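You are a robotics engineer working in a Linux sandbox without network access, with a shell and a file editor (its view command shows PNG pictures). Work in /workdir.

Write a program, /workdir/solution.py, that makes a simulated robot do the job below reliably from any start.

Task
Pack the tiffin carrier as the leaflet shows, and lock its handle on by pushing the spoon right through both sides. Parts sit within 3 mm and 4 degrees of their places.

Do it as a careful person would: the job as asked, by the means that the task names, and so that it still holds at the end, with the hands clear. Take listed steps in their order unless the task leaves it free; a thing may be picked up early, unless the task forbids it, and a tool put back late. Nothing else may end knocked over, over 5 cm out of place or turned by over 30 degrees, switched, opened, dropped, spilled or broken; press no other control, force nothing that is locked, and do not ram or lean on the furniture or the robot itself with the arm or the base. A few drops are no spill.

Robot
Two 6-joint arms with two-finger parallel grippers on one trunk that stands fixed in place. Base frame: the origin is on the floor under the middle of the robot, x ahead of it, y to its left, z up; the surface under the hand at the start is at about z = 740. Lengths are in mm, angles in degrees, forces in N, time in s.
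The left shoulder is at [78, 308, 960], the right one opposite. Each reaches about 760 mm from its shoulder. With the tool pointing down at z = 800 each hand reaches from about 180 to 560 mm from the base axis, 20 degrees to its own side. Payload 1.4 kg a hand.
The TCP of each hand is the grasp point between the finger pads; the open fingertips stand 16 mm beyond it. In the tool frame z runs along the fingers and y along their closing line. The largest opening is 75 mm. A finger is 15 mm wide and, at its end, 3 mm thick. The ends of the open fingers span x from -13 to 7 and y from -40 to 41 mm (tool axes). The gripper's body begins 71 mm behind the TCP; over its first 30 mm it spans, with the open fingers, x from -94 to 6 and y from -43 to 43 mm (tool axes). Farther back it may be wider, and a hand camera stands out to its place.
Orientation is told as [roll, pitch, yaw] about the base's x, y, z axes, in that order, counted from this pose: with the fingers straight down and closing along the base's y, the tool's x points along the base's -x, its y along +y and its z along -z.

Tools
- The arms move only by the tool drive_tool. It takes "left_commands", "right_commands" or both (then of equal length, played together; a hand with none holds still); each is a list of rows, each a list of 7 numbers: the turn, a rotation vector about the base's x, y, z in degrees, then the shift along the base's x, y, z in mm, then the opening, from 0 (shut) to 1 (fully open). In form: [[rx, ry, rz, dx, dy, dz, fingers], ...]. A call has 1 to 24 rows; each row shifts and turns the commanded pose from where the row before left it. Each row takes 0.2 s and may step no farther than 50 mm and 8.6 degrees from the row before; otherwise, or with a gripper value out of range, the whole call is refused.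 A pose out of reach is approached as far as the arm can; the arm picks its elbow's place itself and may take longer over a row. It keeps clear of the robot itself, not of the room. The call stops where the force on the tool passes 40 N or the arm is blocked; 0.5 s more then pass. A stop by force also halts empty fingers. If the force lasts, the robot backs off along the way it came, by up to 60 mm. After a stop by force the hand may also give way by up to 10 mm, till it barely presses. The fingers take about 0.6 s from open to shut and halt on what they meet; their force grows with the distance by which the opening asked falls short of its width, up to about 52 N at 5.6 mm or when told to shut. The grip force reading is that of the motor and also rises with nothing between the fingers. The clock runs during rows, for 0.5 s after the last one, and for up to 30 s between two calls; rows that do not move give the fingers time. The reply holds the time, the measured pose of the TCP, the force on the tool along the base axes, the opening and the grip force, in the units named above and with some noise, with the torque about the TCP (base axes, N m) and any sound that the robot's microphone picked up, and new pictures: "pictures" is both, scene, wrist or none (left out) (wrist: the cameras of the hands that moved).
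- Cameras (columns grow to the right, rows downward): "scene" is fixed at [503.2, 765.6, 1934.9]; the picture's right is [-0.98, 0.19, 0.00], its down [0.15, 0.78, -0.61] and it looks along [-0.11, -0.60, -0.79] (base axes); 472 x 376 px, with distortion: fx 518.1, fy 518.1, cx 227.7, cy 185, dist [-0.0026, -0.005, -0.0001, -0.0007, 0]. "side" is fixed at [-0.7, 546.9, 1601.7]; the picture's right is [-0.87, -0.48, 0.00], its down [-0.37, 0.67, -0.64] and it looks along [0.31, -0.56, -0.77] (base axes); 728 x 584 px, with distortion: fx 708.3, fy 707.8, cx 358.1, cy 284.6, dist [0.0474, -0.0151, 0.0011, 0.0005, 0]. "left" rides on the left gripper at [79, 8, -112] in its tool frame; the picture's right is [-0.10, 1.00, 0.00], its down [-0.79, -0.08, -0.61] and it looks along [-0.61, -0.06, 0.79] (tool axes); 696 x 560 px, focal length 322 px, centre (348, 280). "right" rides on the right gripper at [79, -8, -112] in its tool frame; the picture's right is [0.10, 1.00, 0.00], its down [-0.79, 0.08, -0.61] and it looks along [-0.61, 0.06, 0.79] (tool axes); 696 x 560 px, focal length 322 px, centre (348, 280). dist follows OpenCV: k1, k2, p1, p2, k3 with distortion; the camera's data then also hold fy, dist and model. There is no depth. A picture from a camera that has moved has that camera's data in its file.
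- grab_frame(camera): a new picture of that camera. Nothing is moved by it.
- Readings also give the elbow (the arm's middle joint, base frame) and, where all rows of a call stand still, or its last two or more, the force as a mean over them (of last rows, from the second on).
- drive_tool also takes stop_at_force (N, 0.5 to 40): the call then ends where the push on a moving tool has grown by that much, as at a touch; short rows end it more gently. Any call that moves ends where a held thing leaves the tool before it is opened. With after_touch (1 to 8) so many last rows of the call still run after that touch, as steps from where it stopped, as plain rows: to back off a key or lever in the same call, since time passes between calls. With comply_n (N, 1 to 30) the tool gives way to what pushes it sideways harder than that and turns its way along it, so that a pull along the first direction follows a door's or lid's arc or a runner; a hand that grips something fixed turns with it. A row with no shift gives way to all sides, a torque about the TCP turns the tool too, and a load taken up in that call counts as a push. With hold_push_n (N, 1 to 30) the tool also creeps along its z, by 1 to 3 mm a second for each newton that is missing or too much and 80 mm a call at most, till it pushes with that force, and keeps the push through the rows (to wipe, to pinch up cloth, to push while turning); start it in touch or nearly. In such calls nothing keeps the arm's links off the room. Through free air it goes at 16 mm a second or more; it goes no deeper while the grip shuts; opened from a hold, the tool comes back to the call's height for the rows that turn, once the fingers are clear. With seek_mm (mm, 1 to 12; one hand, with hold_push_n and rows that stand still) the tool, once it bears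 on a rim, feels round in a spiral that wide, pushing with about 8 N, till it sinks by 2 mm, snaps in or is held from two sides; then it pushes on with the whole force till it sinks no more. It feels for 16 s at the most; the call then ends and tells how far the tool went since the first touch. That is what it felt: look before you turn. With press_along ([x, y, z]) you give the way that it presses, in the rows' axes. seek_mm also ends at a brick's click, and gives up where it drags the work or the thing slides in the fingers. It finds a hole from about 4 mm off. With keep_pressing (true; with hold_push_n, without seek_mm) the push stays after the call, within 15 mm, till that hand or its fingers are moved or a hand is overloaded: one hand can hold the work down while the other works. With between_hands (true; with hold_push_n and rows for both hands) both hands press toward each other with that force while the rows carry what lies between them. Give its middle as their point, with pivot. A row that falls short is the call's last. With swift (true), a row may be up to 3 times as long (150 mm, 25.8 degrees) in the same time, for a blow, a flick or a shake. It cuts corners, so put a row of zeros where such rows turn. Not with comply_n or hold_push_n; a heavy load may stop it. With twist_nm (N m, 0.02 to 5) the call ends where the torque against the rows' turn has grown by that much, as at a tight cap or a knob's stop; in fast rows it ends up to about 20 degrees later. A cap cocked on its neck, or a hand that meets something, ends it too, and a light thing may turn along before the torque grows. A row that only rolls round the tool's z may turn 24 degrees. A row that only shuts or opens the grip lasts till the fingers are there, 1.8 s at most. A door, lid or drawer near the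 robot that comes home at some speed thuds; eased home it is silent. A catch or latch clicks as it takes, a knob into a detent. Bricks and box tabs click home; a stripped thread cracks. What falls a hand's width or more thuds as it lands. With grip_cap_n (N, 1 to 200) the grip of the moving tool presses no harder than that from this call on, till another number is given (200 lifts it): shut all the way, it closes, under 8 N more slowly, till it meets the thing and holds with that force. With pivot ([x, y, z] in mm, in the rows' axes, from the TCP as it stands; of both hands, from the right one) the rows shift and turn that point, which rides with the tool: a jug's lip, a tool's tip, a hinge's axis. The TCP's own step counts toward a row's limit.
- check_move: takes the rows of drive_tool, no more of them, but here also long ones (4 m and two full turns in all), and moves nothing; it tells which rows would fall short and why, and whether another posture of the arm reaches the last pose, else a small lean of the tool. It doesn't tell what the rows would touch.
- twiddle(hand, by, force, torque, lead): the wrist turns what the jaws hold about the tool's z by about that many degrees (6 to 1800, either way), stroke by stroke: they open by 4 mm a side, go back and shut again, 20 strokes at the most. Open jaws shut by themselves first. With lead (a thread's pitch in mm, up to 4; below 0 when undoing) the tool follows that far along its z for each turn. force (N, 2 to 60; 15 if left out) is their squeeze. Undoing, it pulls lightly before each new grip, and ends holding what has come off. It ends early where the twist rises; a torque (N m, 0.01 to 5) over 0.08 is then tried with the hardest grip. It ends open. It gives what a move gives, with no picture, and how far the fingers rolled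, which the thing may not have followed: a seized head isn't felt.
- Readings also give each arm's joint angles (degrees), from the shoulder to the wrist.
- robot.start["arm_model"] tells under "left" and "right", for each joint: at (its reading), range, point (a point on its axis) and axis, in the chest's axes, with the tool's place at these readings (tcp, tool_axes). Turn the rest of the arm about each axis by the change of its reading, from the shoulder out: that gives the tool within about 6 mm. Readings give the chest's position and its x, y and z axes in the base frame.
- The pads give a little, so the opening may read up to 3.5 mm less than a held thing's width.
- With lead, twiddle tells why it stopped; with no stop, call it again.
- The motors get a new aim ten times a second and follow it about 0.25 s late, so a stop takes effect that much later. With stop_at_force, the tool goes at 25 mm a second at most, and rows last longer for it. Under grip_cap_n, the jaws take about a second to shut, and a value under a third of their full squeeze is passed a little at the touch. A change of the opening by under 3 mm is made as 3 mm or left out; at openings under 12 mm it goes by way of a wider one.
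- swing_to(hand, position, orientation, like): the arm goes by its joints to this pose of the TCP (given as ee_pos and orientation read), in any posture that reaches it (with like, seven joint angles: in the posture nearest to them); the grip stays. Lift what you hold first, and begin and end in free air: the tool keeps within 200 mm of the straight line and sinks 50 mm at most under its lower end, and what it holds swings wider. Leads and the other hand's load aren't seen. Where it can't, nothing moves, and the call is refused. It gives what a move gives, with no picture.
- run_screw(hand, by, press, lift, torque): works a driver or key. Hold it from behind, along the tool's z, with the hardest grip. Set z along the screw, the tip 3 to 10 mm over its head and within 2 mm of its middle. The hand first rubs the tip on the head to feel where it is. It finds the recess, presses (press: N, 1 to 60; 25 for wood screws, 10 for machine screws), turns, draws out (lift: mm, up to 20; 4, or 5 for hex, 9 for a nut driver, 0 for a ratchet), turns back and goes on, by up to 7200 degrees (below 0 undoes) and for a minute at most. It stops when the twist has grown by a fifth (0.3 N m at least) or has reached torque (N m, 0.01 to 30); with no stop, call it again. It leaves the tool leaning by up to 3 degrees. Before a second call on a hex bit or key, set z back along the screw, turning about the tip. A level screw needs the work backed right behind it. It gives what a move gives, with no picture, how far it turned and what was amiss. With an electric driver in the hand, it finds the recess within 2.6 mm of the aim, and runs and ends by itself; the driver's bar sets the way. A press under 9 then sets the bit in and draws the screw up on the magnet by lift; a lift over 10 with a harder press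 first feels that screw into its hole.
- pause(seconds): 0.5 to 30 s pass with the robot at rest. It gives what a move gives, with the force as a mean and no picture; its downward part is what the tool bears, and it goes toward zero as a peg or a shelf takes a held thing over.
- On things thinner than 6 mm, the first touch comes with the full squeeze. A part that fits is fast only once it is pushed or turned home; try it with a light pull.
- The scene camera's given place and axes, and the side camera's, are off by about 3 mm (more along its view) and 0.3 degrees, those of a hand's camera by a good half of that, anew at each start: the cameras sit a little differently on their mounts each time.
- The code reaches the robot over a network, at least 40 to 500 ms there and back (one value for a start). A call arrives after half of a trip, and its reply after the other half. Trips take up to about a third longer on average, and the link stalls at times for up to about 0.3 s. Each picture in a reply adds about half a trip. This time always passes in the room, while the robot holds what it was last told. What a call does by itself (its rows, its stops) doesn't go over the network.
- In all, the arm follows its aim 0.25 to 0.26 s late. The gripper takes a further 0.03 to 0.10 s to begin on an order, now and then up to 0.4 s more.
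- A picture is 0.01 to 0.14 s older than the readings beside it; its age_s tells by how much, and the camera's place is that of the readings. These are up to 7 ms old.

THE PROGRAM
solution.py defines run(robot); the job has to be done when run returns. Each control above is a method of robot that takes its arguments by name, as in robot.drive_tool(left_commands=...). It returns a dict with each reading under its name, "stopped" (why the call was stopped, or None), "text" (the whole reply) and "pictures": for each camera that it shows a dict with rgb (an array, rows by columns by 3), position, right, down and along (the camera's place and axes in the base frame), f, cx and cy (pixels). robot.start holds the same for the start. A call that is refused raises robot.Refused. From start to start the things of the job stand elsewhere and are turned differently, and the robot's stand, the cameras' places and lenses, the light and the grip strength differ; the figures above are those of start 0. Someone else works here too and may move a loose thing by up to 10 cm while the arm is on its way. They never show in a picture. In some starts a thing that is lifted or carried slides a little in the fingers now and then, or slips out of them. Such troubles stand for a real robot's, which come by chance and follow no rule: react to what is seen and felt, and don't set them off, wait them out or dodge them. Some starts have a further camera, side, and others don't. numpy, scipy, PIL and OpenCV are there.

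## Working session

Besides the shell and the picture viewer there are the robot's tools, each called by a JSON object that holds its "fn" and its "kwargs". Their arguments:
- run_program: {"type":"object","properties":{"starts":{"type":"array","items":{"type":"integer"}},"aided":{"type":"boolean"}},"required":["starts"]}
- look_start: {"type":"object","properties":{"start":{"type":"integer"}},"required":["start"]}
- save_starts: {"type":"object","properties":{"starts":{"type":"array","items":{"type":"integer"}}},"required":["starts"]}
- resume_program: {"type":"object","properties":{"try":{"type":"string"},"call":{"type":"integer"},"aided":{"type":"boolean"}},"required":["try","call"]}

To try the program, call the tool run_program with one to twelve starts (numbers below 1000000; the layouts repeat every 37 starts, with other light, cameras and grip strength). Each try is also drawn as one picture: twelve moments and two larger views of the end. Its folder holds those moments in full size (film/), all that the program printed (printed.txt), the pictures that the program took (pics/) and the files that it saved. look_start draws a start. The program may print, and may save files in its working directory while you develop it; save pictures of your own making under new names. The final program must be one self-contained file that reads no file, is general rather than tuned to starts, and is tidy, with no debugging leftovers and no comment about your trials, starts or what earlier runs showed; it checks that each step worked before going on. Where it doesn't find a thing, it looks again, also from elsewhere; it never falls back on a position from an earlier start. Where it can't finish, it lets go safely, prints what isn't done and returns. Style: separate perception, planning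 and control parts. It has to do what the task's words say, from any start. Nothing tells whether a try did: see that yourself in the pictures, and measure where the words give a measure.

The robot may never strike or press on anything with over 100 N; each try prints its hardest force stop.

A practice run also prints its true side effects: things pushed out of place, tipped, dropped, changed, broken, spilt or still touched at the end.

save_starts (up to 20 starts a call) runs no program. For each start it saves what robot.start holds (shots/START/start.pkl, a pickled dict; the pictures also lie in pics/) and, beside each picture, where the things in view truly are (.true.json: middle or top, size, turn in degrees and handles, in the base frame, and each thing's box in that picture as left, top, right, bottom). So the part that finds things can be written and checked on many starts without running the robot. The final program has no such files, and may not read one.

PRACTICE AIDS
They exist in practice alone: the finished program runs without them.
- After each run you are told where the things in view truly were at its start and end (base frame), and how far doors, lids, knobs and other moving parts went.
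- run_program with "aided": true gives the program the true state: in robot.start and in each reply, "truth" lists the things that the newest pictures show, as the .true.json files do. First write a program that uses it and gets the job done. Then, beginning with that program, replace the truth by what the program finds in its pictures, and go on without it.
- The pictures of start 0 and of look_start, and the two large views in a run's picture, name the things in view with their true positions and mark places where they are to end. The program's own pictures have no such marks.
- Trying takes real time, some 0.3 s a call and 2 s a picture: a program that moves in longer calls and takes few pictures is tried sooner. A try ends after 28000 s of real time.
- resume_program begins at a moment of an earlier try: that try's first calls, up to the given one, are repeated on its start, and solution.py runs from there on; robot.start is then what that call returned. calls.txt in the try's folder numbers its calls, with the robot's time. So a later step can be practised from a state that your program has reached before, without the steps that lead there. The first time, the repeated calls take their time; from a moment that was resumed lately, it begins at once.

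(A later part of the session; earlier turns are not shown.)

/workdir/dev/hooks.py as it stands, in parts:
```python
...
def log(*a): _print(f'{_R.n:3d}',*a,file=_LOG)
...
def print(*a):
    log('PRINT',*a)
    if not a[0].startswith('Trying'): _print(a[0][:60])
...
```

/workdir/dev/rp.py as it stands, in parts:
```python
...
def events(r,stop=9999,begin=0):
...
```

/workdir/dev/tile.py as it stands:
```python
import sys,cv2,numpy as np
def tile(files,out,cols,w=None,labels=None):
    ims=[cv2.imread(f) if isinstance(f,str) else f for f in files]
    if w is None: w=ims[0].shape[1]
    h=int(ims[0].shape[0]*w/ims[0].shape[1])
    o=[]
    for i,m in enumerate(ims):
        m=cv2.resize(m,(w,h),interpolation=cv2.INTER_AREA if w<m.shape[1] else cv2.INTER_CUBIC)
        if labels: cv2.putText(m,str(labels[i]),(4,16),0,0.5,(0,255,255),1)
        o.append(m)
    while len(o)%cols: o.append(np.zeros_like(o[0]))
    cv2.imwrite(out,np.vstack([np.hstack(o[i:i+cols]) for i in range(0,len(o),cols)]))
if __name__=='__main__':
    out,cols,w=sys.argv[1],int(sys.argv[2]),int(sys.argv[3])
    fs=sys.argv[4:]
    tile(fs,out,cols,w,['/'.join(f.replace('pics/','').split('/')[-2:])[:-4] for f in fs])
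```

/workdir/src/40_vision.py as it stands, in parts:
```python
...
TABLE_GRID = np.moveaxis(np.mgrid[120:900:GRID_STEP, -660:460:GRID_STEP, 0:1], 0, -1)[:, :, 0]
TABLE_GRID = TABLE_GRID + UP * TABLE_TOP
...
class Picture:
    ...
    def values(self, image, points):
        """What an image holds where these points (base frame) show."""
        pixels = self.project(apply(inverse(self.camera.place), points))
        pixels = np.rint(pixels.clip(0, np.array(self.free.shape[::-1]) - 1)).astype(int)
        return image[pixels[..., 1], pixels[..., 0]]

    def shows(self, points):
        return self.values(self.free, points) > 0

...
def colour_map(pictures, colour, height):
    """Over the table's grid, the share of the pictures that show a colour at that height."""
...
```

```bash
cd /workdir && W=400 dev/lg 30:134 0 460 "spoo" | sed -E 's/^ *([0-9]+) look (.).*(spoo\?? [-0-9]+).*/\1\2:\3/' | tr '\n' ' ' | cut -c1-3000; echo; cat src/40_vision.py
```

```text
 15 search spoon 6 0.00 [0 0 0] 0   21 search spoon 3 0.00 [0 0 0] 0 None  28 search spoon 6 0.00 [0 0 0] 0 None  58 search spoon 3 0.00 [0 0 0] 0 None  65 search spoon 6 0.38 [608 86 800] 100 None 68l:spoo 16 70l:spoo 21 72l:spoo 21 77l:spoo 25 79l:spoo 28 82l:spoo 26 84l:spoo 27 87l:spoo 28 90l:spoo 8 92l:spoo 7 94l:spoo 9 99l:spoo 15 122r:spoo 15 158r:spoo 13 162l:spoo? 15 164l:spoo? 31 166l:spoo? 27 171l:spoo? 23 195l:spoo? 26 197l:spoo 63 199l:spoo 13 203r:spoo 14 205r:spoo 27 207r:spoo 45 211r:spoo 28 240r:spoo 11 242r:spoo 22 244r:spoo 24 249r:spoo 21 251r:spoo? 24 254r:spoo? 25 256r:spoo? 28 260r:spoo? 32 263r:spoo? 16 267l:spoo? 29 269l:spoo 68 275r:spoo 30 277r:spoo 14 279r:spoo 29 284r:spoo 21 286r:spoo 27 291r:spoo 46 295r:spoo 45 297r:spoo 43 300r:spoo 22 303r:spoo 27 317r:spoo? 25 320r:spoo? 15 325r:spoo?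 14 328r:spoo? 16 332l:spoo? 25 334l:spoo 68 336l:spoo 60 338l:spoo 18 365r:spoo? 17 369l:spoo? 32 371l:spoo 68 373l:spoo 20 376l:spoo 22 378l:spoo 29 385l:spoo 45 387l:spoo 6 391l:spoo 7 393l:spoo 13 396l:spoo 11 401r:spoo 9 403r:spoo 5 405r:spoo 5 410r:spoo 11 412r:spoo? 28 416l:spoo? 13 417r:spoo? 22 419l:spoo? 11 420r:spoo? 19 422l:spoo? 12 423r:spoo? 21 426l:spoo? 11 427r:spoo? 18 429l:spoo? 12 430r:spoo? 19 433l:spoo? 11 434r:spoo? 18 436l:spoo? 12 437r:spoo? 21 439l:spoo? 12 440r:spoo? 26 443r:spoo? 21 447l:spoo? 17 449l:spoo? 58 451l:spoo? 52 451 search spoon 3 0.42 [633 -107 761] -72 None 455l:spoo 39 455 spoon est [-82.5 217.1 20.9] tilt 19.9 455 PRINT Trying again: no hand can get at the spoon. 457l:spoo 34 457 spoon est [-82.6 217.1 20.7] tilt 19.2 457 PRINT Trying again: no hand can get at the spoon. 459l:spoo 42 459 spoon est [-82.2 217.4 20.6] tilt 19.2 459 PRINT Trying again: no hand can get at the spoon. 


# =============================================================================
# Perception: finding things in the hand cameras' pictures
# =============================================================================


# Bounds on log(red / green), log(blue / green) and log(green), counted from the table's colour.
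COLOURS = {"table": ((-0.45, -0.1, -1.2), (0.13, 0.3, 0.6)),
           "yellow": ((0.3, -2.0, -1.2), (0.85, -0.55, 0.9)),
           "green": ((-0.25, -0.9, -1.4), (0.28, -0.11, 0.25)),
           "red": ((0.62, -0.55, -1.8), (2.0, 0.3, 0.1)),
           "wood": ((0.38, -0.52, -1.0), (0.7, -0.17, 0.4)),
           "steel": ((0.14, -0.13, -0.5), (0.4, 0.2, 2.0)),
           "black": ((0.08, -0.2, -3.0), (0.5, 0.25, -0.3))}
LANDMARKS = ["rice tin", "spinach tin", "bean tin", "lid", "pickle cup"]
LIKELY, SURE = 0.3, 0.6
LEVEL = 0.02
# How far a thing may shift in the fingers unnoticed, as a twist of the tool.
SLIDE = np.array([2 * DEG, 6 * DEG, 3 * DEG, 3, 0.2, 3])
# Under these merits, a held thing is also sought sunk by so many mm or swung by so many degrees.
MISHAPS = [(0.75, 0, 0), (0.6, 8, 0), (0.55, 16, 0),
           (0.3, 0, -18), (0.3, 0, 18), (0.3, 0, -36), (0.3, 0, 36)]
KEPT_PICTURES = 7
GRID_STEP = 3
TABLE_GRID = np.moveaxis(np.mgrid[120:900:GRID_STEP, -660:460:GRID_STEP, 0:1], 0, -1)[:, :, 0]
TABLE_GRID = TABLE_GRID + UP * TABLE_TOP


def sample(image, pixels):
    pixels = pixels.astype(np.float32)
    return cv2.remap(image, pixels[..., 0], pixels[..., 1], cv2.INTER_LINEAR,
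                     borderMode=cv2.BORDER_REPLICATE)


class Picture:
    """One picture of a hand camera, with a mask of where its own gripper is not."""

    def __init__(self, arm, data, screens):
        self.arm, self.camera, self.screens = arm, arm.camera, screens
        self.rgb = np.asarray(data["rgb"])
        self.focal, self.centre = data["f"], np.array([data["cx"], data["cy"]]) - 0.5
        self.tones = cv2.GaussianBlur(np.sqrt(self.rgb.astype(np.float32) / 255), (0, 0), 0.7)
        free = np.ones(self.rgb.shape[:2], np.uint8)
        for solid in finger_solids(round(arm.opening)) + HAND_SOLIDS[:1]:
            pixels = self.project(apply(inverse(self.camera.local), solid.corners))
            cv2.fillConvexPoly(free, cv2.convexHull(pixels.astype(np.int32)), 0)
        free[[0, -1]] = free[:, [0, -1]] = 0
        self.free = cv2.erode(free, np.ones((11, 11), np.uint8))

    def project(self, points):
        """The pixels of points that are given in the camera's axes."""
        return points[..., :2] / np.maximum(points[..., 2:], 1.0) * self.focal + self.centre

    def values(self, image, points):
        """What an image holds where these points (base frame) show."""
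        pixels = self.project(apply(inverse(self.camera.place), points))
        pixels = np.rint(pixels.clip(0, np.array(self.free.shape[::-1]) - 1)).astype(int)
        return image[pixels[..., 1], pixels[..., 0]]

    def shows(self, points):
        return self.values(self.free, points) > 0

    def colours(self):
        """A mask for each colour; the table's own colour makes up for the light."""
        smooth = cv2.GaussianBlur(self.rgb, (0, 0), 1.0)
        red, green, blue = cv2.split(np.log(smooth + np.float32(8)))
        shades = cv2.merge([red - green, blue - green, green])
        seen = self.values(shades, TABLE_GRID[::5, ::5])[self.shows(TABLE_GRID[::5, ::5])]
        table = np.array([-0.26, -0.04, 4.7])
        for width in (0.14, 0.08):
            like = seen[abs(seen - table)[:, :2].max(axis=1) < width]
            table = np.median(like, axis=0) if len(like) > 30 else table
        masks = {name: cv2.inRange(shades, table + low, table + high) > 0
                 for name, (low, high) in COLOURS.items()}
        return {**masks, **{"no " + name: ~mask for name, mask in masks.items()}}

    def outline_pixels(self, place, samples):
        """The pixels and normals of outline samples, for a place in the camera's axes."""
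        pixels = self.project(apply(place, samples[:, :3]))
        ahead = self.project(apply(place, samples[:, :3] + samples[:, 3:6])) - pixels
        return pixels, unit(ahead[:, ::-1] * [1, -1])

    def outline_strength(self, place, samples):
        """How strong the edges are close to an outline at that place (base frame)."""
        pixels, normals = self.outline_pixels(inverse(self.camera.place) @ place, samples)
        strengths = self.edge_strengths(pixels, normals, np.arange(-2.0, 3), samples[:, 6])
        shown = self.shows(apply(place, samples[:, :3]))
        return np.mean((np.minimum(strengths.max(axis=1), 0.1) - 0.03) * shown)

    def pixel_slopes(self, place, points, normals):
        """How far a twist of a thing at that place moves its points along these normals."""
        seen = apply(place, points)
        depth = seen[:, 2:]
        along = np.c_[normals, -(normals * seen[:, :2] / depth).sum(axis=1)] * self.focal / depth
        along = along @ place[:3, :3]
        return np.c_[np.cross(points, along), along]

    def edge_strengths(self, pixels, normals, offsets, ridges):
        """How well a step in colour, or a bright ridge, shows across each outline sample."""
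        normals = normals[:, None]
        places = pixels[:, None] + offsets[:, None] * normals
        along = normals[..., ::-1] * [1.2, -1.2]

        def tones(shift):
            return sum(sample(self.tones, places + shift * normals + k * along)
                       for k in (-1, 0, 1)) / 3

        steps = np.linalg.norm(tones(0.8) - tones(-0.8), axis=-1)
        if not ridges.any():
            return steps
        width = (ridges / 2 + 1.2)[:, None, None]
        middle, inside, outside = (tones(shift).min(axis=-1) for shift in (0, width, -width))
        crests = middle - (inside + outside) / 2 - 0.2 * abs(inside - outside)
        return np.where(ridges[:, None] > 0, 1.5 * np.maximum(crests, 0), steps)


class OutlineMatch:
    """The outline of a thing, laid on the edges of a picture near where it is expected."""

    STEP = 0.25
    # The strength at which an edge is half trusted, from dull to crisp surroundings.
    EDGES = (0.025, 0.05)

    def __init__(self, picture, thing, samples, random):
        self.picture, self.thing, self.points = picture, thing, samples[:, :3]
        place, jacobian = thing.seen_from(picture.camera)
        pixels, self.normals = picture.outline_pixels(place, samples)
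        self.scales = picture.focal / apply(place, self.points)[:, 2]
        values, vectors = np.linalg.eigh(jacobian @ thing.belief.covariance @ jacobian.T)
        modes = (picture.pixel_slopes(place, self.points, self.normals)
                 @ (vectors * np.sqrt(np.maximum(values, 0))))
        self.doubt = np.linalg.norm(modes, axis=1).max()
        reach = min(3 * self.doubt + 3, 45)
        offsets = np.arange(-reach, reach, self.STEP)
        strengths = picture.edge_strengths(pixels, self.normals, offsets,
                                           samples[:, 6] * self.scales)
        self.edge = np.clip(0.4 * np.median(strengths.max(axis=1)), *self.EDGES)
        shifts = self.search(modes, offsets, strengths, random)
        found, self.trust = self.nearest_edges(shifts, offsets, strengths)
        self.targets = pixels + found[:, None] * self.normals
        # Glints shift the edges, so an outline tells little of its distance and tilt.
        middle = self.points.mean(axis=0)
        size = np.linalg.norm(self.points.std(axis=0))
        ray = np.r_[0, 0, 0, middle - inverse(place)[:3, 3]] / size
        twists = np.c_[ray, adjoint(pose(middle)) * np.repeat([0.5 / size, 0.15], 3)]
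        self.common_noise = twists @ twists.T

    def search(self, modes, offsets, strengths, random):
        """The shifts of the samples under the likeliest motion, found from coarse to fine."""
        merits = (strengths ** 2 / (strengths ** 2 + 2 * self.edge ** 2)).astype(np.float32)
        merits *= strengths >= cv2.dilate(strengths, np.ones((1, 7)))
        rows = np.arange(len(modes))
        mean, scatter = np.zeros(6), 1.3 * np.eye(6)
        for blur in np.geomspace(max(self.doubt / 3, 0.8), 0.6, 4 + int(min(self.doubt, 6))):
            smooth = cv2.GaussianBlur(merits, (0, 1), blur / self.STEP) * 2.5 * blur / self.STEP
            tries = mean + random.standard_normal((500, 6)) @ scatter
            columns = np.rint((tries @ modes.T - offsets[0]) / self.STEP).astype(int)
            scores = (np.minimum(smooth, 1)[rows, columns.clip(0, len(offsets) - 1)].mean(axis=1)
                      - 0.006 * (tries ** 2).sum(axis=1))
            best = tries[np.argsort(scores)[-25:]]
            mean = best[-12:].mean(axis=0)
            scatter = np.linalg.cholesky(1.3 * np.cov(best.T) + 1e-6 * np.eye(6)).T
        return modes @ mean

    def nearest_edges(self, shifts, offsets, strengths):
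        peaks = strengths * (strengths >= cv2.dilate(strengths, np.ones((1, 7))))
        trust = peaks ** 2 / (peaks ** 2 + self.edge ** 2)
        nearness = np.exp(-0.5 * ((offsets - shifts[:, None]) / 1.3) ** 2)
        columns = (trust * nearness).argmax(axis=1)
        return offsets[columns], trust[np.arange(len(columns)), columns]

    def measure(self):
        place, jacobian = self.thing.seen_from(self.picture.camera)
        pixels = self.picture.project(apply(place, self.points))
        slopes = self.picture.pixel_slopes(place, self.points, self.normals)
        misses = ((self.targets - pixels) * self.normals).sum(axis=1)
        noise = np.hypot(0.4, 0.25 * self.scales)
        # Neighbouring samples share their errors, so many count for little more than a few.
        weights = self.trust / (noise ** 2 + misses ** 2) / (1 + self.trust.sum() / 40)
        return misses, weights, slopes, jacobian

    def support(self):
        """The share of the outline that lies on edges, apart from the common noise."""
        misses, weights, slopes, _ = self.measure()
        pull = self.common_noise @ slopes.T * weights
        misses -= slopes @ np.linalg.solve(np.eye(6) + pull @ slopes, pull @ misses)
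        return np.mean(self.trust * np.exp(-0.5 * (misses / np.hypot(0.6, 0.4 * self.scales)) ** 2))


def colour_map(pictures, colour, height):
    """Over the table's grid, the share of the pictures that show a colour at that height."""
    plane, hits, views = TABLE_GRID + UP * height, 0.1, 0.3
    for picture in pictures:
        seen = picture.values(picture.free * (1 + picture.colours[colour]), plane)
        hits, views = hits + (seen == 2), views + (seen > 0)
    return (hits / views).astype(np.float32)


def likely_places(pictures, lie, rise, allowed, count):
    """The poses at which a thing's colours match best, if it lies like this, that much higher."""
    patches, yaws = lie.patches, range(0, lie.turns or 1, 4)
    middle = apply(lie.place, patches[0][1][:, :3]).mean(axis=0)
    lie = shifted(lie.place, (-middle[0], -middle[1], rise))
    scores = np.tile(allowed.astype(np.float32), (len(yaws), 1, 1))
    _, rows, columns = scores.shape
    for colour, points in patches:
        points = apply(lie, points[:, :3])
        heights = np.rint(points[:, 2])
        hits = {height: np.pad(colour_map(pictures, colour, height), 80) for height in set(heights)}
        for score, yaw in zip(scores, yaws):
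            steps = np.rint(apply(yawed(yaw), points) / GRID_STEP).astype(int) + 80
            score *= sum(hits[height][i:i + rows, j:j + columns]
                         for (i, j, _), height in zip(steps, heights)) / len(steps)
    scores = gaussian_filter(scores, 0.8, mode=("wrap", "nearest", "nearest"), truncate=2)
    places, best = [], scores.max()
    while len(places) < count and scores.max() > max(0.3 ** len(patches), best / 2):
        turn, i, j = np.unravel_index(scores.argmax(), scores.shape)
        places.append(pose(TABLE_GRID[i, j], UP * yaws[turn]) @ lie)
        scores[:, max(i - 13, 0):i + 14, max(j - 13, 0):j + 14] = 0
    return places


class Scene:
    """What is known of the arms, the table and the things, and how pictures add to it."""

    def __init__(self, start):
        self.belief, self.random = Belief(), np.random.default_rng(0)
        self.arms = {side: Arm(self.belief, side, start) for side in ("left", "right")}
        self.things = {name: Thing(self.belief, name) for name in SHAPES}
        # Of the frame's two like ends, the one towards the right shoulder counts as +x.
        self.things["frame"].local = yawed(-120)
        self.viewpoints = itertools.cycle(
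            [Body(self.belief, np.eye(4), np.zeros(6)) for _ in range(KEPT_PICTURES)])
        self.table = np.array([TABLE_GRID[0, 0, :2], TABLE_GRID[-1, -1, :2]])

    def saved(self):
        return self.belief.saved(), [(thing.found, thing.missing) for thing in self.things.values()]

    def restore(self, saved):
        self.belief.restore(saved[0])
        for thing, flags in zip(self.things.values(), saved[1]):
            thing.found, thing.missing = flags

    def stack(self, base=None):
        """A thing, by default the frame, and all that is packed into it, from the bottom up."""
        base = base or self.things["frame"]
        return [base] + sorted((thing for thing in self.things.values() if thing.parent is base),
                               key=lambda part: part.local[2, 3])

    def top_of(self, thing):
        """The highest large part that has been packed into a thing, or else the thing itself."""
        return [thing, *(part for part in self.stack(thing) if part.shape.radius > 25)][-1]

    def gripped(self, thing, arm, grip):
        """Notes that the fingers have shut on a thing, and so have centred it between them."""
        point = thing.shape.patches[0][1].mean(axis=0) if thing.shape.symmetry == 0 else grip[:3, 3]

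        def measure():
            place, jacobian = thing.seen_from(arm)
            miss = apply(inverse(grip), point) - apply(place, point)
            slopes = np.r_[np.cross(point, place[1, :3]), place[1, :3]]
            return miss[1:2], np.array([0.4 ** -2]), slopes[None], jacobian

        thing.attach(arm)
        thing.doubt([1.2 * DEG, 1.2 * DEG, 2 * DEG, 1, 3, 0.3],
                    about=pose(arm.place[:3, 3], UP * yaw_of(arm.place)))
        self.belief.update(measure)

    def dropped(self, thing):
        """Notes that a thing has left the fingers; till it is found, it counts as lying below."""
        thing.restart(pose((*thing.place[:2, 3], TABLE_TOP), UP * yaw_of(thing.place)),
                      spread(LEVEL, 15, 10, 0.2))
        thing.missing = True

    def settled(self, thing, height=0.0):
        """Notes that a thing stands level, at that height over the table."""
        def measure():
            place, jacobian = thing.locate()
            misses = np.array([-place[2, 1], place[2, 0], TABLE_TOP + height - place[2, 3]])
            return (misses, spread(LEVEL, 0, 0, 0.2)[[0, 1, 5]] ** -2, np.eye(6)[[0, 1, 5]],
                    adjoint(inverse(place)) @ jacobian)

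        self.belief.update(measure)

    def picture(self, side, data):
        self.arms[side].stands_at(camera_pose(data) @ inverse(self.arms[side].mount))
        screens = [(arm.place, finger_solids(round(arm.opening)) + HAND_SOLIDS + CAMERA_SOLIDS, 3)
                   for arm in self.arms.values() if arm.side != side]
        return Picture(self.arms[side], data, screens)

    def keep(self, picture):
        """Leaves the picture's viewpoint in the filter, for use after the arm has moved on."""
        viewpoint = next(self.viewpoints)
        viewpoint.restart(np.eye(4), np.zeros(6), picture.camera)
        viewpoint.attach(None)
        picture.camera = viewpoint

    def visible(self, picture, points, owner):
        """Which of these points (base frame) of a thing the picture shows."""
        shown, eye = picture.shows(points), picture.camera.place[:3, 3]
        shown[shown] = self.unhidden(eye, points[shown], owner, picture.screens)
        return shown

    def unhidden(self, eye, points, owner, screens=()):
        """Which of these points of a thing no thing or further screen hides from the eye."""
        shown = np.ones(len(points), bool)
        things = [(thing.place, thing.shape.solids, -0.5 if thing is owner else 0.5)
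                  for thing in self.things.values() if thing.found or thing is owner]
        for place, solids, margin in [*things, *screens, (np.eye(4), TRUNK_SOLIDS, 5)]:
            to_local = inverse(place)
            local_eye, local = apply(to_local, eye), apply(to_local, points)
            for solid in solids:
                if shown.any():
                    shown[shown] = ~solid.hides(local_eye, local[shown], margin)
        return shown

    def shown_outline(self, picture, parts):
        """The outline samples of these parts that a picture shows, in the axes of the first."""
        outlines = [moved(part.shape.outline, part.place) for part in parts]
        shown = [outline[self.visible(picture, outline[:, :3], part)]
                 for outline, part in zip(outlines, parts)]
        return moved(np.vstack(shown), inverse(parts[0].place))

    def fit(self, picture, thing, *riders):
        """Corrects the estimate by a thing's outline; gives its support, or None if unseen.

        With its riders' outlines too, the fit is a rough one that leaves doubt for those to come.
        """
        for attempt in range(3):
            samples = self.shown_outline(picture, [thing, *riders])
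            if len(samples) < 18:
                return None
            before = self.belief.covariance
            match = OutlineMatch(picture, thing, samples, self.random)
            self.belief.update(match.measure, match.common_noise)
            done = match.doubt < 3 or attempt == 2
            if riders or not done:
                kept = min(2.5 / match.doubt, 1) ** 2
                self.belief.covariance += (before - self.belief.covariance) * kept
            if done:
                return match.support()

    def colour_match(self, picture, thing):
        """How well a thing's main colour shows where it is thought to be; None if it is hidden."""
        colour, points = thing.shape.patches[0]
        points = apply(thing.place, points)
        shown = self.visible(picture, points, thing)
        if shown.mean() <= 0.3:
            return None
        return picture.values(picture.colours[colour], points[shown]).mean()

    def lacks_colour(self, picture, thing):
        share = self.colour_match(picture, thing)
        return share is not None and share < 0.2

    def track(self, picture, thing, *riders):
        """Looks for a thing where it is thought to be; gives the match's merit, if it shows."""
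        start = self.belief.saved()
        merit = self.fit(picture, thing, *riders)
        if merit is not None and not (thing.parent or riders):
            colours = self.colour_match(picture, thing)
            merit *= 0.9 if colours is None else min(1, 0.7 + 0.6 * colours)
        if (merit or 0) < LIKELY:
            self.belief.restore(start)
        return merit

    def suppose_moved(self, thing, sink, swing):
        if thing.holder:
            tool = self.arms[thing.holder].place
            motion = pose(UP * 8 - sink * tool[2, :3], (0, swing, 0)) @ pose(UP * -8)
            thing.local = motion @ thing.local
            thing.doubt(SLIDE, about=tool)
        else:
            thing.doubt(spread(0, 5, 6, 0), about=pose(thing.place[:3, 3]))

    def follow(self, picture, thing):
        """Tracks a thing and what is in it; it may have been pushed, or moved in the fingers."""
        start, parts = self.belief.saved(), self.stack(thing)
        merit = self.track(picture, *parts)
        for poor, sink, swing in MISHAPS if thing.holder else MISHAPS[:1]:
            if merit is not None and merit < poor:
                best, count = self.belief.saved(), len(self.shown_outline(picture, parts))
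                self.belief.restore(start)
                self.suppose_moved(thing, sink, swing)
                if_moved = self.track(picture, *parts) or 0
                if if_moved > max(merit, LIKELY) + 1.3 / math.sqrt(count + 1) and not thing.floats:
                    merit = if_moved
                else:
                    self.belief.restore(best)
        return {part.name: self.track(picture, part) if parts[1:] else merit for part in parts}

    def observe(self, picture):
        """Tracks all known things: the round ones first, and of them the nearest."""
        eye, merits = picture.camera.place[:3, 3], {}
        known = [thing for thing in self.things.values()
                 if thing.found and not isinstance(thing.parent, Thing)]
        for thing in sorted(known, key=lambda thing: (self.top_of(thing).shape.symmetry,
                                                      math.dist(thing.place[:3, 3], eye))):
            merits.update(self.follow(picture, thing))
            top = self.top_of(thing)
            merit = max(merits[part.name] or 0 for part in (thing, top))
            if merit >= SURE or thing.holder:
                thing.missing = False
            elif 0 < merit < LIKELY and self.lacks_colour(picture, top):
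                thing.missing = True
        return merits

    def sight(self, picture, thing, place):
        """Corrects the estimate so that the thing shows about where that place does now."""
        key = np.tile(thing.shape.patches[0][1].mean(axis=0), (2, 1))
        target = picture.project(apply(inverse(picture.camera.place) @ place, key[0]))

        def measure():
            seen, jacobian = thing.seen_from(picture.camera)
            noise = np.hypot(2, 3 * picture.focal / seen[2, 3])
            return (target - picture.project(apply(seen, key[0])), np.full(2, noise ** -2),
                    picture.pixel_slopes(seen, key, np.eye(2)), jacobian)

        self.belief.update(measure)

    def chances(self, thing):
        """Over the table's grid, how likely a thing is to be there, and to stand there free."""
        spots = TABLE_GRID[..., :2]
        chances = ((spots > self.table[0] - 10) & (spots < self.table[1] + 10)).all(axis=-1) * 1.0
        if thing.found:
            chances /= 1 + (np.linalg.norm(spots - thing.place[:2, 3], axis=-1) / 250) ** 2
        leaflet = self.things["leaflet"]
        if leaflet.found:
            chances *= LEAFLET.solids[0].distance(apply(inverse(leaflet.place), TABLE_GRID)) > 10
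        free = chances.copy()
        for other in self.things.values():
            if not (other.missing or other is thing or other.parent):
                free *= (np.linalg.norm(spots - other.place[:2, 3], axis=-1)
                         > other.shape.radius + thing.shape.radius - 15)
        return chances, free

    def guesses(self, pictures, thing, anyhow):
        """Likely poses of a thing's top part, each with how far it may be tilted and raised."""
        top, (anywhere, free) = self.top_of(thing), self.chances(thing)
        usual, rise = top.shape.lie, (top.place - thing.place)[2, 3]
        guesses = [(place, LEVEL) for place in likely_places(pictures, usual, rise, free, 4)]
        if anyhow and thing.shape is not FRAME:
            fallen = FALLEN_LIES.get(thing.shape, [])
            guesses += [(place, 2.5) for lie in fallen
                        for place in likely_places(pictures, lie, 0, free, 3)]
            guesses += [(place @ pose(turn=lean), 7)
                        for lie in [usual, *fallen[:1]] for rise in (12, 35)
                        for place in likely_places(pictures, lie, rise, anywhere, 2)
                        for lean in ring(14, 0, count=5)[:, :3]]
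        return guesses

    def search(self, pictures, thing, anyhow=False):
        """Looks for a thing all over the table; gives the weight of evidence found.

        With anyhow, it may also have fallen over or have come to rest on something else.
        """
        start, best, evidence = self.belief.saved(), None, 0.15
        top, last = self.top_of(thing), thing.place
        rise = top.place[2, 3] - last[2, 3]
        for place, sway in self.guesses(pictures, thing, anyhow):
            points = apply(place, top.shape.patches[0][1])
            views = sorted(pictures, reverse=True, key=lambda picture: (
                picture.shows(points).mean() ** 2
                / math.dist(picture.camera.place[:3, 3], points[0])))
            if thing.missing:
                thing.restart(shifted(place, -rise * UP), np.zeros(6))
                thing.doubt(spread(sway, 3, 60, sway + 0.2), about=pose(thing.place[:3, 3]))
            self.sight(views[0], top, place)
            if thing.shape is FRAME:
                self.fit(views[0], top)
                self.turn_uprights(views, thing, yaw_of(last))
            merits = [self.track(picture, part) for picture in views for part in {top: 0, thing: 0}]
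            total = sum(merit - LIKELY - sway / 80 for merit in merits if merit is not None)
            if total > evidence:
                best, evidence = self.belief.saved(), total
            self.belief.restore(start)
        if not best:
            return 0
        self.belief.restore(best)
        thing.found, thing.missing = True, False
        return evidence

    @staticmethod
    def turn_uprights(pictures, frame, last_yaw):
        """Turns the frame about its round base till its uprights lie on edges."""
        places = [pose(frame.place[:3, 3], UP * (last_yaw + turn)) for turn in range(-90, 90, 2)]
        frame.restart(max(places, key=lambda place: sum(
            picture.outline_strength(place, mirrored(UPRIGHT, 0)) for picture in pictures)),
            spread(LEVEL, 3, 3, 0.2))

    def take_bearings(self, picture):
        """Tracks all things in a wide view; if few match, the arm's errors are found anew."""
        start = self.saved()
        merits = np.array([merit for merit in self.observe(picture).values() if merit is not None])
        if (merits > 0.45).sum() <= len(merits) / 2:
            self.restore(start)
            self.calibrate(picture)
            self.observe(picture)
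        for name in LANDMARKS:
            if not self.things[name].found:
                self.search([picture], self.things[name])
        self.keep(picture)

    def calibrate(self, picture):
        """Finds the bulk of an arm's errors from the plainest things on the table."""
        start, trials = self.saved(), [(0, self.saved())]
        doubts = self.belief.covariance.copy()
        things = [thing for thing in map(self.things.get, LANDMARKS) if not thing.parent]
        for first in range(len(things)):
            in_turn = things[first:] + things[:first]
            evidence = sum(self.search([picture], thing) for thing in in_turn)
            trials.append((evidence, self.saved()))
            self.restore(start)
        self.restore(max(trials, key=lambda trial: trial[0])[1])
        self.belief.covariance += 0.03 * doubts
        for thing in things:
            thing.doubt(spread(0, 0, 1.5, 0))

    def measure_table(self, pictures):
        """Finds the table's bounds; walls stand at its far and right edges."""
        seen = cv2.morphologyEx(np.uint8(colour_map(pictures, "table", 0) > 0.5),
                                cv2.MORPH_OPEN, np.ones((7, 7)))
        _, _, boxes, _ = cv2.connectedComponentsWithStats(seen)
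        j, i, columns, rows, _ = max(boxes[1:], key=lambda box: box[4])
        self.table = np.array([TABLE_GRID[i, j, :2], TABLE_GRID[i + rows - 1, j + columns - 1, :2]])
```

```bash
cd /workdir && dev/lg 30:134 0 66 "search|table" | cut -c1-120; cat dev/view.py | head -50; cat src/20_shapes.py | sed -n 95,186p
```

```text
 15 search empty tin 6 1.42 [477 -170 740] 0 
 15 search frame 6 0.94 [500 -12 740] -77 
 15 search curd cup 6 1.84 [355 -27 740] 0 
 15 search handle 6 0.71 [612 104 740] 91 
 15 search rest 6 0.00 [0 0 0] 0 
 15 search spoon 6 0.00 [0 0 0] 0 
 15 search leaflet 6 0.00 [0 0 0] 0 
 21 search spoon 3 0.00 [0 0 0] 0 None
 28 search spoon 6 0.00 [0 0 0] 0 None
 58 search spoon 3 0.00 [0 0 0] 0 None
 65 search spoon 6 0.38 [608 86 800] 100 None
from lib import *
# view.py RUN[:start] cols w  call[,thing,mm[,x,y,z]] ...  overlays of recorded looks
r=sys.argv[1].split(":"); run=glob.glob(f"/workdir/runs/{int(r[0]):03d}_start{r[1] if r[1:] else chr(42)}")[0]
calls,looks=pickle.load(open(run+'/rec.pkl','rb')); sc=Scene(calls[0][2]); ims=[];lab=[]
files=[f for f in sorted(glob.glob(run+'/pics/*.png'),key=lambda f:int(f.split('/')[-1].split('_')[0])) if '/000_' not in f]
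files=dict(zip([i for i,c in enumerate(calls) if i and c[2].get('pictures')][::-1],files[::-1]))
for a in sys.argv[4:]:
    a=a.split(','); L=min(looks,key=lambda l:abs(l['n']-int(a[0])))
    arm=sc.arms[L['side']]; arm.opening=L['opening']
    pic=Picture(arm,{**calls[L['n']][2]['pictures'][L['side']],'rgb':cv2.imread(files[L['n']])[...,::-1].copy()},[])
    pic.camera=next(sc.viewpoints); pic.camera.restart(L['cam'],np.zeros(6))
    for n,t in sc.things.items():
        t.found=n in L['things']
        if t.found: t.restart(L['things'][n],np.zeros(6))
    if len(a)>1: ims.append(zoom(sc,pic,[n for n in SHAPES if n.startswith(a[1])][0],[float(v) for v in a[3:]] or (0,0,20),float(a[2])))
    else: ims.append(overlay(sc,pic))
    lab.append(f"{L['n']} {L['side']}")
tile(ims,'/workdir/v/a.png',int(sys.argv[2]),int(sys.argv[3]),lab)
    lines([(55.4, -8, 212), (55.4, 8, 212)]), lines([(58, -10, 206), (58, 10, 206)]),
    lines([(58, -7.5, 191), (58, -7.5, 198), (58, 7.5, 198), (58, 7.5, 191)], 4, True)])
FRAME = Shape(
    [ring(56.8, 12), ring(50.3, 7.5), mirrored(UPRIGHT, 0)],
    [Tube(0, 57, 0, 7), Tube(51, 57, 0, 12)] + both_ends((55, 58), (-12, 12), (0, 211)),
    [("steel", disc(6, 48, 12.5)), ("no steel", ring(66, 12.5, count=24))], 57, 180)
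HANDLE_END = np.vstack([
    lines([(62, -16, 0), (62, -16, 35), (62, 16, 35), (62, 16, 0)], 5, True),
    lines([(62, -7.5, 11.5), (62, -7.5, 18.5), (62, 7.5, 18.5), (62, 7.5, 11.5)], 3, True),
    lines([(62, -16, 32.4), (62, 16, 32.4)], 8),
    mirrored(lines([(62, 16, 0), (51.5, 16, 0), (51.5, 16, 32.5)]), 1),
    lines([(45, -6.9, 35), (45, -6.9, 66.3), (45, 6.9, 66.3), (45, 6.9, 35)], 5, True)])
HANDLE = Shape(
    [mirrored(lines([(-62, 16, 35), (62, 16, 35)], 7), 1), mirrored(HANDLE_END, 0),
     mirrored(lines([(-38, 6.6, 68.7), (38, 6.6, 68.7)], 7), 1),
     mirrored(lines([(-38, 6.6, 55), (38, 6.6, 55)], 7), 1)],
    [Box((-62, 62), (-16, 16), (32.5, 35)), Box((-42, 42), (-6.6, 6.6), (55, 68.7))]
    + both_ends((51.5, 62), (-16, 16), (0, 35)) + both_ends((42, 45), (-6.9, 6.9), (33, 66.3)),
    [("black", lines([(-38, 0, 69), (38, 0, 69)])),
     ("no black", mirrored(lines([(-38, 22, 69), (38, 22, 69)], 10), 1)),
     ("steel", mirrored(lines([(-58, 10, 35.5), (58, 10, 35.5)], 10), 1))], 30, 180)
SPOON = Shape(
    [mirrored(lines([(45, 5.9, 6), (-79, 5.9, 6)], 7), 1),
     mirrored(lines([(45, 5.9, 4), (-79, 5.9, 4)], 7), 1),
     lines([(-79, -5.9, 6), (-91, -2, 5.7), (-91, 2, 5.7), (-79, 5.9, 6)], 2),
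     lines([(-91, 0, 4.6), (-91, 0, 5.4)], 0.16),
     lines(ring(1, 8, count=20)[:, :3] * (22.1, 15.6, 1) + (69, 0, 0), closed=True)],
    [Box((-91, 47), (-5.9, 5.9), (4, 6.3)), Box((53, 85), (-11, 11), (0, 7.5))],
    [("steel", lines([(-80, 0, 7), (45, 0, 7)], 10)),
     ("no steel", mirrored(lines([(-80, 13, 7), (30, 13, 7)], 15), 1)),
     ("steel", disc(3, 10, 8)[:, :3] + (69, 0, 0)),
     ("no steel", ring(28, 8, count=12)[:, :3] + (69, 0, 0))], 0, 360, REST_HEIGHT)
REST = Shape(
    [mirrored(lines([(-60, 17.7, 4.3), (60, 17.7, 4.3)], 8), 1),
     mirrored(lines([(45, -18, 20), (45, 18, 20), (55, 18, 20), (55, -18, 20)], 4, True), 0)],
    [Box((-60, 60), (-18, 18), (0, 4))] + both_ends((45, 55), (-18, 18), (0, 20)),
    [("wood", mirrored(lines([(-54, 14, 5), (54, 14, 5)], 9), 1)),
     ("wood", mirrored(mirrored(lines([(50, 9, 20.5), (50, 17, 20.5)], 2), 0), 1))], 0, 180)
LEAFLET = Shape(
    [lines([(-210, 38, 265), (-210, -96, 4.5), (210, -96, 4.5), (210, 38, 265)], 12)],
    [Hull([(x, y, z) for x in (-210, 210) for y, z in ((-96, 0), (96, 0), (38, 265))])],
    [("steel", lines([(-200, -91, 16), (200, -91, 16)], 20)),
     ("no steel", lines([(-200, -108, 0), (200, -108, 0)], 20)),
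     ("steel", mirrored(lines([(200, -91, 16), (200, -70, 58)], 10), 0)),
     ("no steel", mirrored(lines([(222, -96, 0), (222, -86, 20)]), 0))], 0, 360)

SHAPES = {"rice tin": tin("yellow"), "bean tin": tin("red"), "spinach tin": tin("green"),
          "lid": LID, "empty tin": tin(), "frame": FRAME, "pickle cup": cup("red"),
          "curd cup": cup("steel"), "handle": HANDLE, "rest": REST, "spoon": SPOON,
          "leaflet": LEAFLET}
FALLEN_LIES = {
    SPOON: [SPOON.lie._replace(place=pose(UP * height, (0, pitch, 0)))
            for height, pitch in ((-1.5, -1.4), (10, 8), (20, 16), (9, -8))],
    HANDLE: [Lie(pose(UP * 23.4, (103, 0, 0)),
                 [("black", lines([(-38, 7, 56), (38, 7, 56), (38, 7, 68), (-38, 7, 68)], 8)),
                  ("steel", mirrored(lines([(57, 16, 2), (57, 16, 34), (0, 16, 34)]), 0)),
                  ("table", lines([(-35, 0, 8), (35, 0, 8)], 8))], 360)]}

# A finger's cross-sections in the tool's axes: z, least x, greatest x, thickness.
FINGER_SECTIONS = [(16, -5, 6, 2), (0, -20, 6, 5), (-20, -39, 6, 11), (-32, -50, 6, 17),
                   (-43, -65, 6, 23), (-45, -95, 6, 27), (-66, -95, 6, 27)]
HAND_SOLIDS = [Box((-97, 6), (-43, 43), (-90, -66)), Box((-94, -15), (-29, 29), (-106, -90)),
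               Box((-73, -15), (-29, 29), (-175, -106))]
CAMERA_SOLIDS = [Box((-16, 75), (-12, 12), (-126, -114)), Box((72, 100), (-21, 21), (-135, -106))]
TRUNK_SOLIDS = [Box((-130, 173), (-435, 435), (790, 869)), Box((-110, -30), (-38, 38), (860, 1900))]
SHOULDER_SOLIDS = [Tube(0, 46, -60, 0), Tube(0, 64, 0, 90)]


@functools.lru_cache(maxsize=None)
def finger_solids(opening):
    return [Hull([(x, side * (opening / 2 + y), z) for z, least, greatest, thickness in pair
                  for x in (least, greatest) for y in (0, thickness)])
            for side in (-1, 1) for pair in zip(FINGER_SECTIONS[:-1], FINGER_SECTIONS[1:])]


@functools.lru_cache(maxsize=None)
def hand_balls(opening):
    """Rows of a middle and a radius that cover the gripper, with more to spare farther back."""
    sections, balls = np.array(FINGER_SECTIONS[::-1]).T, []
    for z in (16, 10, 3, -5, -14, -23, -32, -42, -52):
        least, greatest, thickness = (np.interp(z, sections[0], row) for row in sections[1:])
        balls += [(x, side * (opening / 2 + y), z, 0) for side in (-1, 1) for y in (0, thickness)
                  for x in np.linspace(least, greatest, 2 + int((greatest - least) / 18))]
    balls += [(x, side * (opening / 2 + y), -53, 8)
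              for side in (-1, 1) for y in (6, 20) for x in (-88, -76, -64)]
    balls += [(x, y, -78, 11) for x in np.linspace(-88, -3, 6) for y in np.linspace(-34, 34, 5)]
    balls += [(-44, 0, z, 28) for z in (-105, -125, -145)] + [(-84, 0, -98, 12)]
    balls += [(x, 0, -120, 10) for x in range(0, 75, 15)] + [(86, y, -120, 17) for y in (-8, 8)]
    balls = np.array(balls, float)
    balls[:, 3] += 1 + 0.03 * np.linalg.norm(balls[:, :3] - (0, 0, 16), axis=1)
    return balls
```

```bash
cd /workdir/dev && python3 view.py 30:134 3 560 3 5 7 11 13 15; cat lib.py | head -60; cat rp.py | head -50
```

```text
import sys,glob,pickle,types,os
sys.path.insert(0,'/workdir/dev')
os.environ['OPENBLAS_NUM_THREADS']='1'
for _f in sorted(glob.glob(os.environ.get('SRC','/workdir/src')+'/*.py')): exec(compile(open(_f).read(),_f,'exec'))
from tile import tile
np.set_printoptions(precision=2,suppress=True,linewidth=200,sign=' ',floatmode='fixed')
exec(compile(open('/workdir/dev/common.py').read(),'/workdir/dev/common.py','exec'))
def replay(path):
    "yields (scene, picture, index) over an exploration log"
    L=pickle.load(open(path,'rb')); sc=Scene(L[0][2]); sc.truth=truth_poses(L[0][2])
    for i,(t,c,d) in enumerate(L):
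        if 'truth' in d: sc.truth.update(truth_poses(d))
    for i,(t,c,d) in enumerate(L):
        if t.startswith('move'):
            for h,a in sc.arms.items():
                C=np.eye(4);C[:3,3],C[:3,:3]=c[h]; a.moved(d,C)
        if t.startswith('pic'):
            for h,p in d['pictures'].items():
                if h in sc.arms: yield sc,sc.picture(h,p),i
"rp.py RUN:start...: replays the recorded perception with the present source; prints the errors near the stack"
from lib import *
from multiprocessing import Pool
import base64,zlib
def events(r,stop=9999,begin=0):
    r=r.split(':'); run=f"/workdir/runs/{int(r[0]):03d}_start{r[1]}"
    calls,looks=pickle.load(open(run+'/rec.pkl','rb')); EV,ST=pickle.load(open(run+'/ev.pkl','rb')); sc=Scene(calls[0][2]); pics={}; raw={l['n']:l['raw'] for l in looks}
    if ST: restore(sc,pickle.loads(zlib.decompress(base64.b64decode(ST))))
    if begin: restore(sc,pickle.load(open(run+f'/state{begin}.pkl','rb'))); EV=[e for e in EV if e[0]>begin]
    files=[f for f in sorted(glob.glob(run+'/pics/*.png'),key=lambda f:int(f.split('/')[-1].split('_')[0])) if '/000_' not in f]
    files=dict(zip([i for i,c in enumerate(calls) if i and c[2].get('pictures')][::-1],files[::-1]))
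    def un(a):
        if isinstance(a,list): return [un(x) for x in a]
        if isinstance(a,tuple) and isinstance(a[0],str): return {'@t':sc.things,'@a':sc.arms,'@p':pics}[a[0]][a[1]]
        return a
    for n,o,name,a,k in EV:
        if n>stop: return
        o=un(o) or sc; res=None
        if name=='read': o.command,o.load,o.load_at=a; o.read(calls[n][2])
        elif name=='picture':
            pics[n]=sc.picture(a[0],{**calls[n][2]['pictures'][a[0]],'rgb':cv2.imread(files[n])[...,::-1].copy()}); pics.pop(sorted(pics)[0]) if len(pics)>9 else 0
        else: res=getattr(o,name)(*un(a),**k)
        yield n,name,un(a),res,sc,raw.get(n)
def err(sc,raw,t):
    a,f,fr=raw.get(t.name),raw.get('frame'),sc.things['frame'].place
    y=yaw_of(fr)+(f['yaw']-yaw_of(fr)+90)%180-90; tr=apply(yawed(-y),np.array(a['centre'])-f['centre']+[0,0,106])
    return apply(inverse(fr)@t.place,(0,0,a['size'][2]/2))-tr,tr
def one(r):
    E=collections.defaultdict(list)
    for n,name,a,res,sc,raw in events(r):
        if name!='observe': continue
        ts=[t for t in sc.things.values() if t.holder] or [sc.things[k] for k in packing_targets(sc.things) if sc.things[k].parent][-1:]
        for t in ts:
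            if t.name!='frame' and res[t.name]:
                e,tr=err(sc,raw,t)
                if np.hypot(*tr[:2])<(200 if t.name=='spoon' else 40) and math.dist(a[0].camera.place[:3,3],t.place[:3,3])<260: E[t.name[:4]+('^' if t.holder else '_')].append([*e,res[t.name]])
    A={k:np.mean(v,0) for k,v in E.items()}
    return f"{r} rms {np.sqrt(np.mean([v[:3]**2 for v in A.values()],0))} "+' '.join(f"{k}{v[0]:.1f},{v[1]:.1f},{v[2]:.1f}/{v[3]*100:.0f}" for k,v in A.items() if not os.environ.get('Q'))
if __name__=='__main__':
    for o in Pool(2).imap(one,sys.argv[1:]): print(o,flush=True)
```

View /workdir/v/a.png

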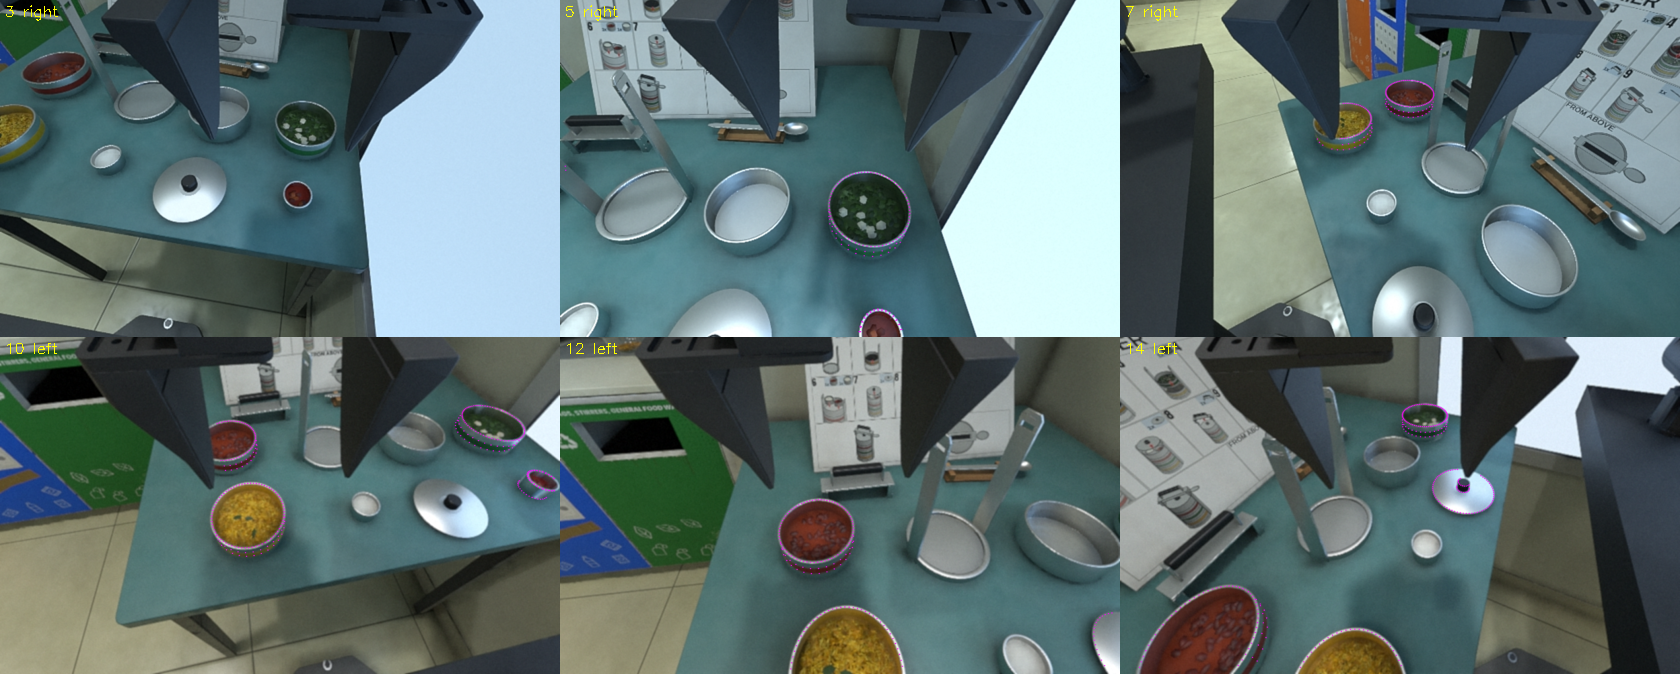

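```bash
cd /workdir/dev && cat > tb.py <<'E'
from rp import *
def one(r):
    for n,name,a,res,sc,raw in events(r,15):
        if name=='measure_table':
            m=colour_map(a[0],'table',0)
            if os.environ.get('IM'): cv2.imwrite('/workdir/v/b.png',cv2.resize(np.uint8(m*255)[::-1,::-1],None,fx=2,fy=2))
            return f"{r} {sc.table.ravel()}"
if __name__=='__main__':
    for o in Pool(2).imap(one,sys.argv[1:]): print(o,flush=True)
E
python3 tb.py 30:{128..133} 30:{135..139}; IM=1 python3 tb.py 30:134
```

```text
30:128 [ 171.00 -516.00  789.00  237.00]
30:129 [ 156.00 -423.00  690.00  324.00]
30:130 [ 261.00 -429.00  897.00  321.00]
30:131 [ 207.00 -531.00  795.00  216.00]
30:132 [ 213.00 -474.00  774.00  273.00]
30:133 [ 258.00 -519.00  681.00  234.00]
30:135 [ 261.00 -474.00  753.00  276.00]
30:136 [ 198.00 -519.00  771.00  234.00]
30:137 [ 219.00 -522.00  765.00  138.00]
30:138 [ 153.00 -522.00  663.00  228.00]
30:139 [ 261.00 -498.00  714.00  267.00]
30:134 [ 219.00 -660.00  897.00  387.00]
```

View /workdir/v/b.png

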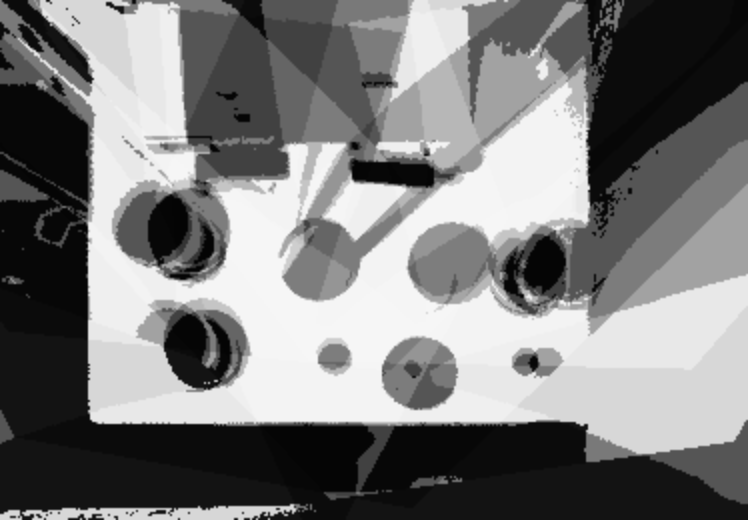

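```bash
cd /workdir/dev && cat > tc.py <<'E'
from rp import *
def shades_of(p):
    smooth = cv2.GaussianBlur(p.rgb, (0, 0), 1.0)
    red, green, blue = cv2.split(np.log(smooth + np.float32(8)))
    return cv2.merge([red - green, blue - green, green])
def old(p):
    sh=shades_of(p); seen = p.values(sh, TABLE_GRID[::5, ::5])[p.shows(TABLE_GRID[::5, ::5])]
    table = np.array([-0.26, -0.04, 4.7])
    for width in (0.14, 0.08):
        like = seen[abs(seen - table)[:, :2].max(axis=1) < width]
        table = np.median(like, axis=0) if len(like) > 30 else table
    return table
def ref(p,sc):
    G=TABLE_GRID[::3,::3].reshape(-1,3); G=G[(G[:,0]>280)&(G[:,0]<560)&(G[:,1]>-380)&(G[:,1]<200)]
    seen=p.values(shades_of(p),G)[p.shows(G)]
    return np.median(seen,axis=0)
def one(r):
    try:
        for n,name,a,res,sc,raw in events(r,15):
            if name=='measure_table':
                return r,np.array([old(p) for p in a[0]]),np.array([ref(p,sc) for p in a[0]])
    except Exception as e: return None
if __name__=='__main__':
    R=[o for o in Pool(2).imap(one,sys.argv[1:]) if o]
    for r,o,f in R: print(r,'R',f[:3].mean(0),'L',f[3:].mean(0),'dev',abs(o-f).max(0))
E
ls -d ../runs/02[0-6]_* | sed 's/.*runs.0//; s/_start/:/' | tr '\n' ' '; python3 tc.py 30:{128..139} 26:{116..127}
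```

```text
20:45 20:47 20:51 20:52 20:56 20:58 20:59 20:68 21:100 21:101 21:102 21:103 21:104 21:90 21:91 21:92 21:94 21:97 21:98 21:99 22:101 22:102 22:104 22:105 22:106 22:107 22:108 22:109 22:91 22:92 22:98 22:99 23:101 24:106 24:107 24:108 24:110 24:111 24:112 24:113 24:114 24:115 24:91 24:92 24:98 25:106 26:116 26:117 26:118 26:119 26:120 26:121 26:122 26:123 26:124 26:125 26:126 26:127 30:128 R [-0.24 -0.04  4.71] L [-0.24 -0.05  4.73] dev [ 0.13  0.00  0.17]
30:129 R [-0.30 -0.01  4.70] L [-0.33  0.01  4.52] dev [ 0.05  0.01  0.22]
30:130 R [-0.29  0.02  4.81] L [-0.28 -0.02  4.74] dev [ 0.05  0.01  0.17]
30:131 R [-0.28  0.01  4.55] L [-0.28 -0.01  4.69] dev [ 0.06  0.01  0.11]
30:132 R [-0.23 -0.07  4.74] L [-0.29 -0.05  4.66] dev [ 0.07  0.01  0.15]
30:133 R [-0.27 -0.08  4.94] L [-0.26 -0.06  4.73] dev [ 0.05  0.01  0.18]
30:134 R [-0.39  0.05  4.78] L [-0.32  0.01  4.75] dev [ 0.27  0.05  0.76]
30:135 R [-0.32 -0.02  4.64] L [-0.31 -0.05  4.79] dev [ 0.04  0.02  0.16]
30:136 R [-0.28  0.01  4.66] L [-0.29  0.00  4.58] dev [ 0.10  0.01  0.11]
30:137 R [-0.16 -0.12  4.69] L [-0.27 -0.04  4.82] dev [ 0.08  0.01  0.10]
30:138 R [-0.22 -0.10  4.47] L [-0.24 -0.08  4.67] dev [ 0.09  0.00  0.12]
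30:139 R [-0.33  0.00  4.73] L [-0.34  0.00  4.72] dev [ 0.03  0.01  0.20]
26:116 R [-0.31  0.03  4.73] L [-0.29  0.03  4.63] dev [ 0.07  0.02  0.20]
26:117 R [-0.25 -0.09  4.73] L [-0.26 -0.08  4.81] dev [ 0.05  0.01  0.17]
26:118 R [-0.22 -0.07  4.82] L [-0.21 -0.07  4.77] dev [ 0.10  0.01  0.13]
26:119 R [-0.25 -0.04  5.00] L [-0.23 -0.05  4.69] dev [ 0.10  0.01  0.16]
26:120 R [-0.27 -0.04  4.62] L [-0.25 -0.05  4.60] dev [ 0.07  0.01  0.20]
26:121 R [-0.29 -0.01  4.75] L [-0.32 -0.03  4.80] dev [ 0.04  0.01  0.20]
26:122 R [-0.28 -0.06  4.67] L [-0.27 -0.05  4.80] dev [ 0.13  0.01  0.12]
26:123 R [-0.28 -0.06  4.79] L [-0.27 -0.05  4.55] dev [ 0.07  0.01  0.19]
26:124 R [-0.29 -0.06  4.72] L [-0.29 -0.05  4.66] dev [ 0.06  0.01  0.22]
26:125 R [-0.27 -0.08  4.74] L [-0.32 -0.02  4.76] dev [ 0.06  0.02  0.08]
26:126 R [-0.19 -0.09  4.76] L [-0.25 -0.07  4.81] dev [ 0.08  0.01  0.08]
26:127 R [-0.31 -0.04  4.81] L [-0.32 -0.03  4.61] dev [ 0.07  0.01  0.15]
```

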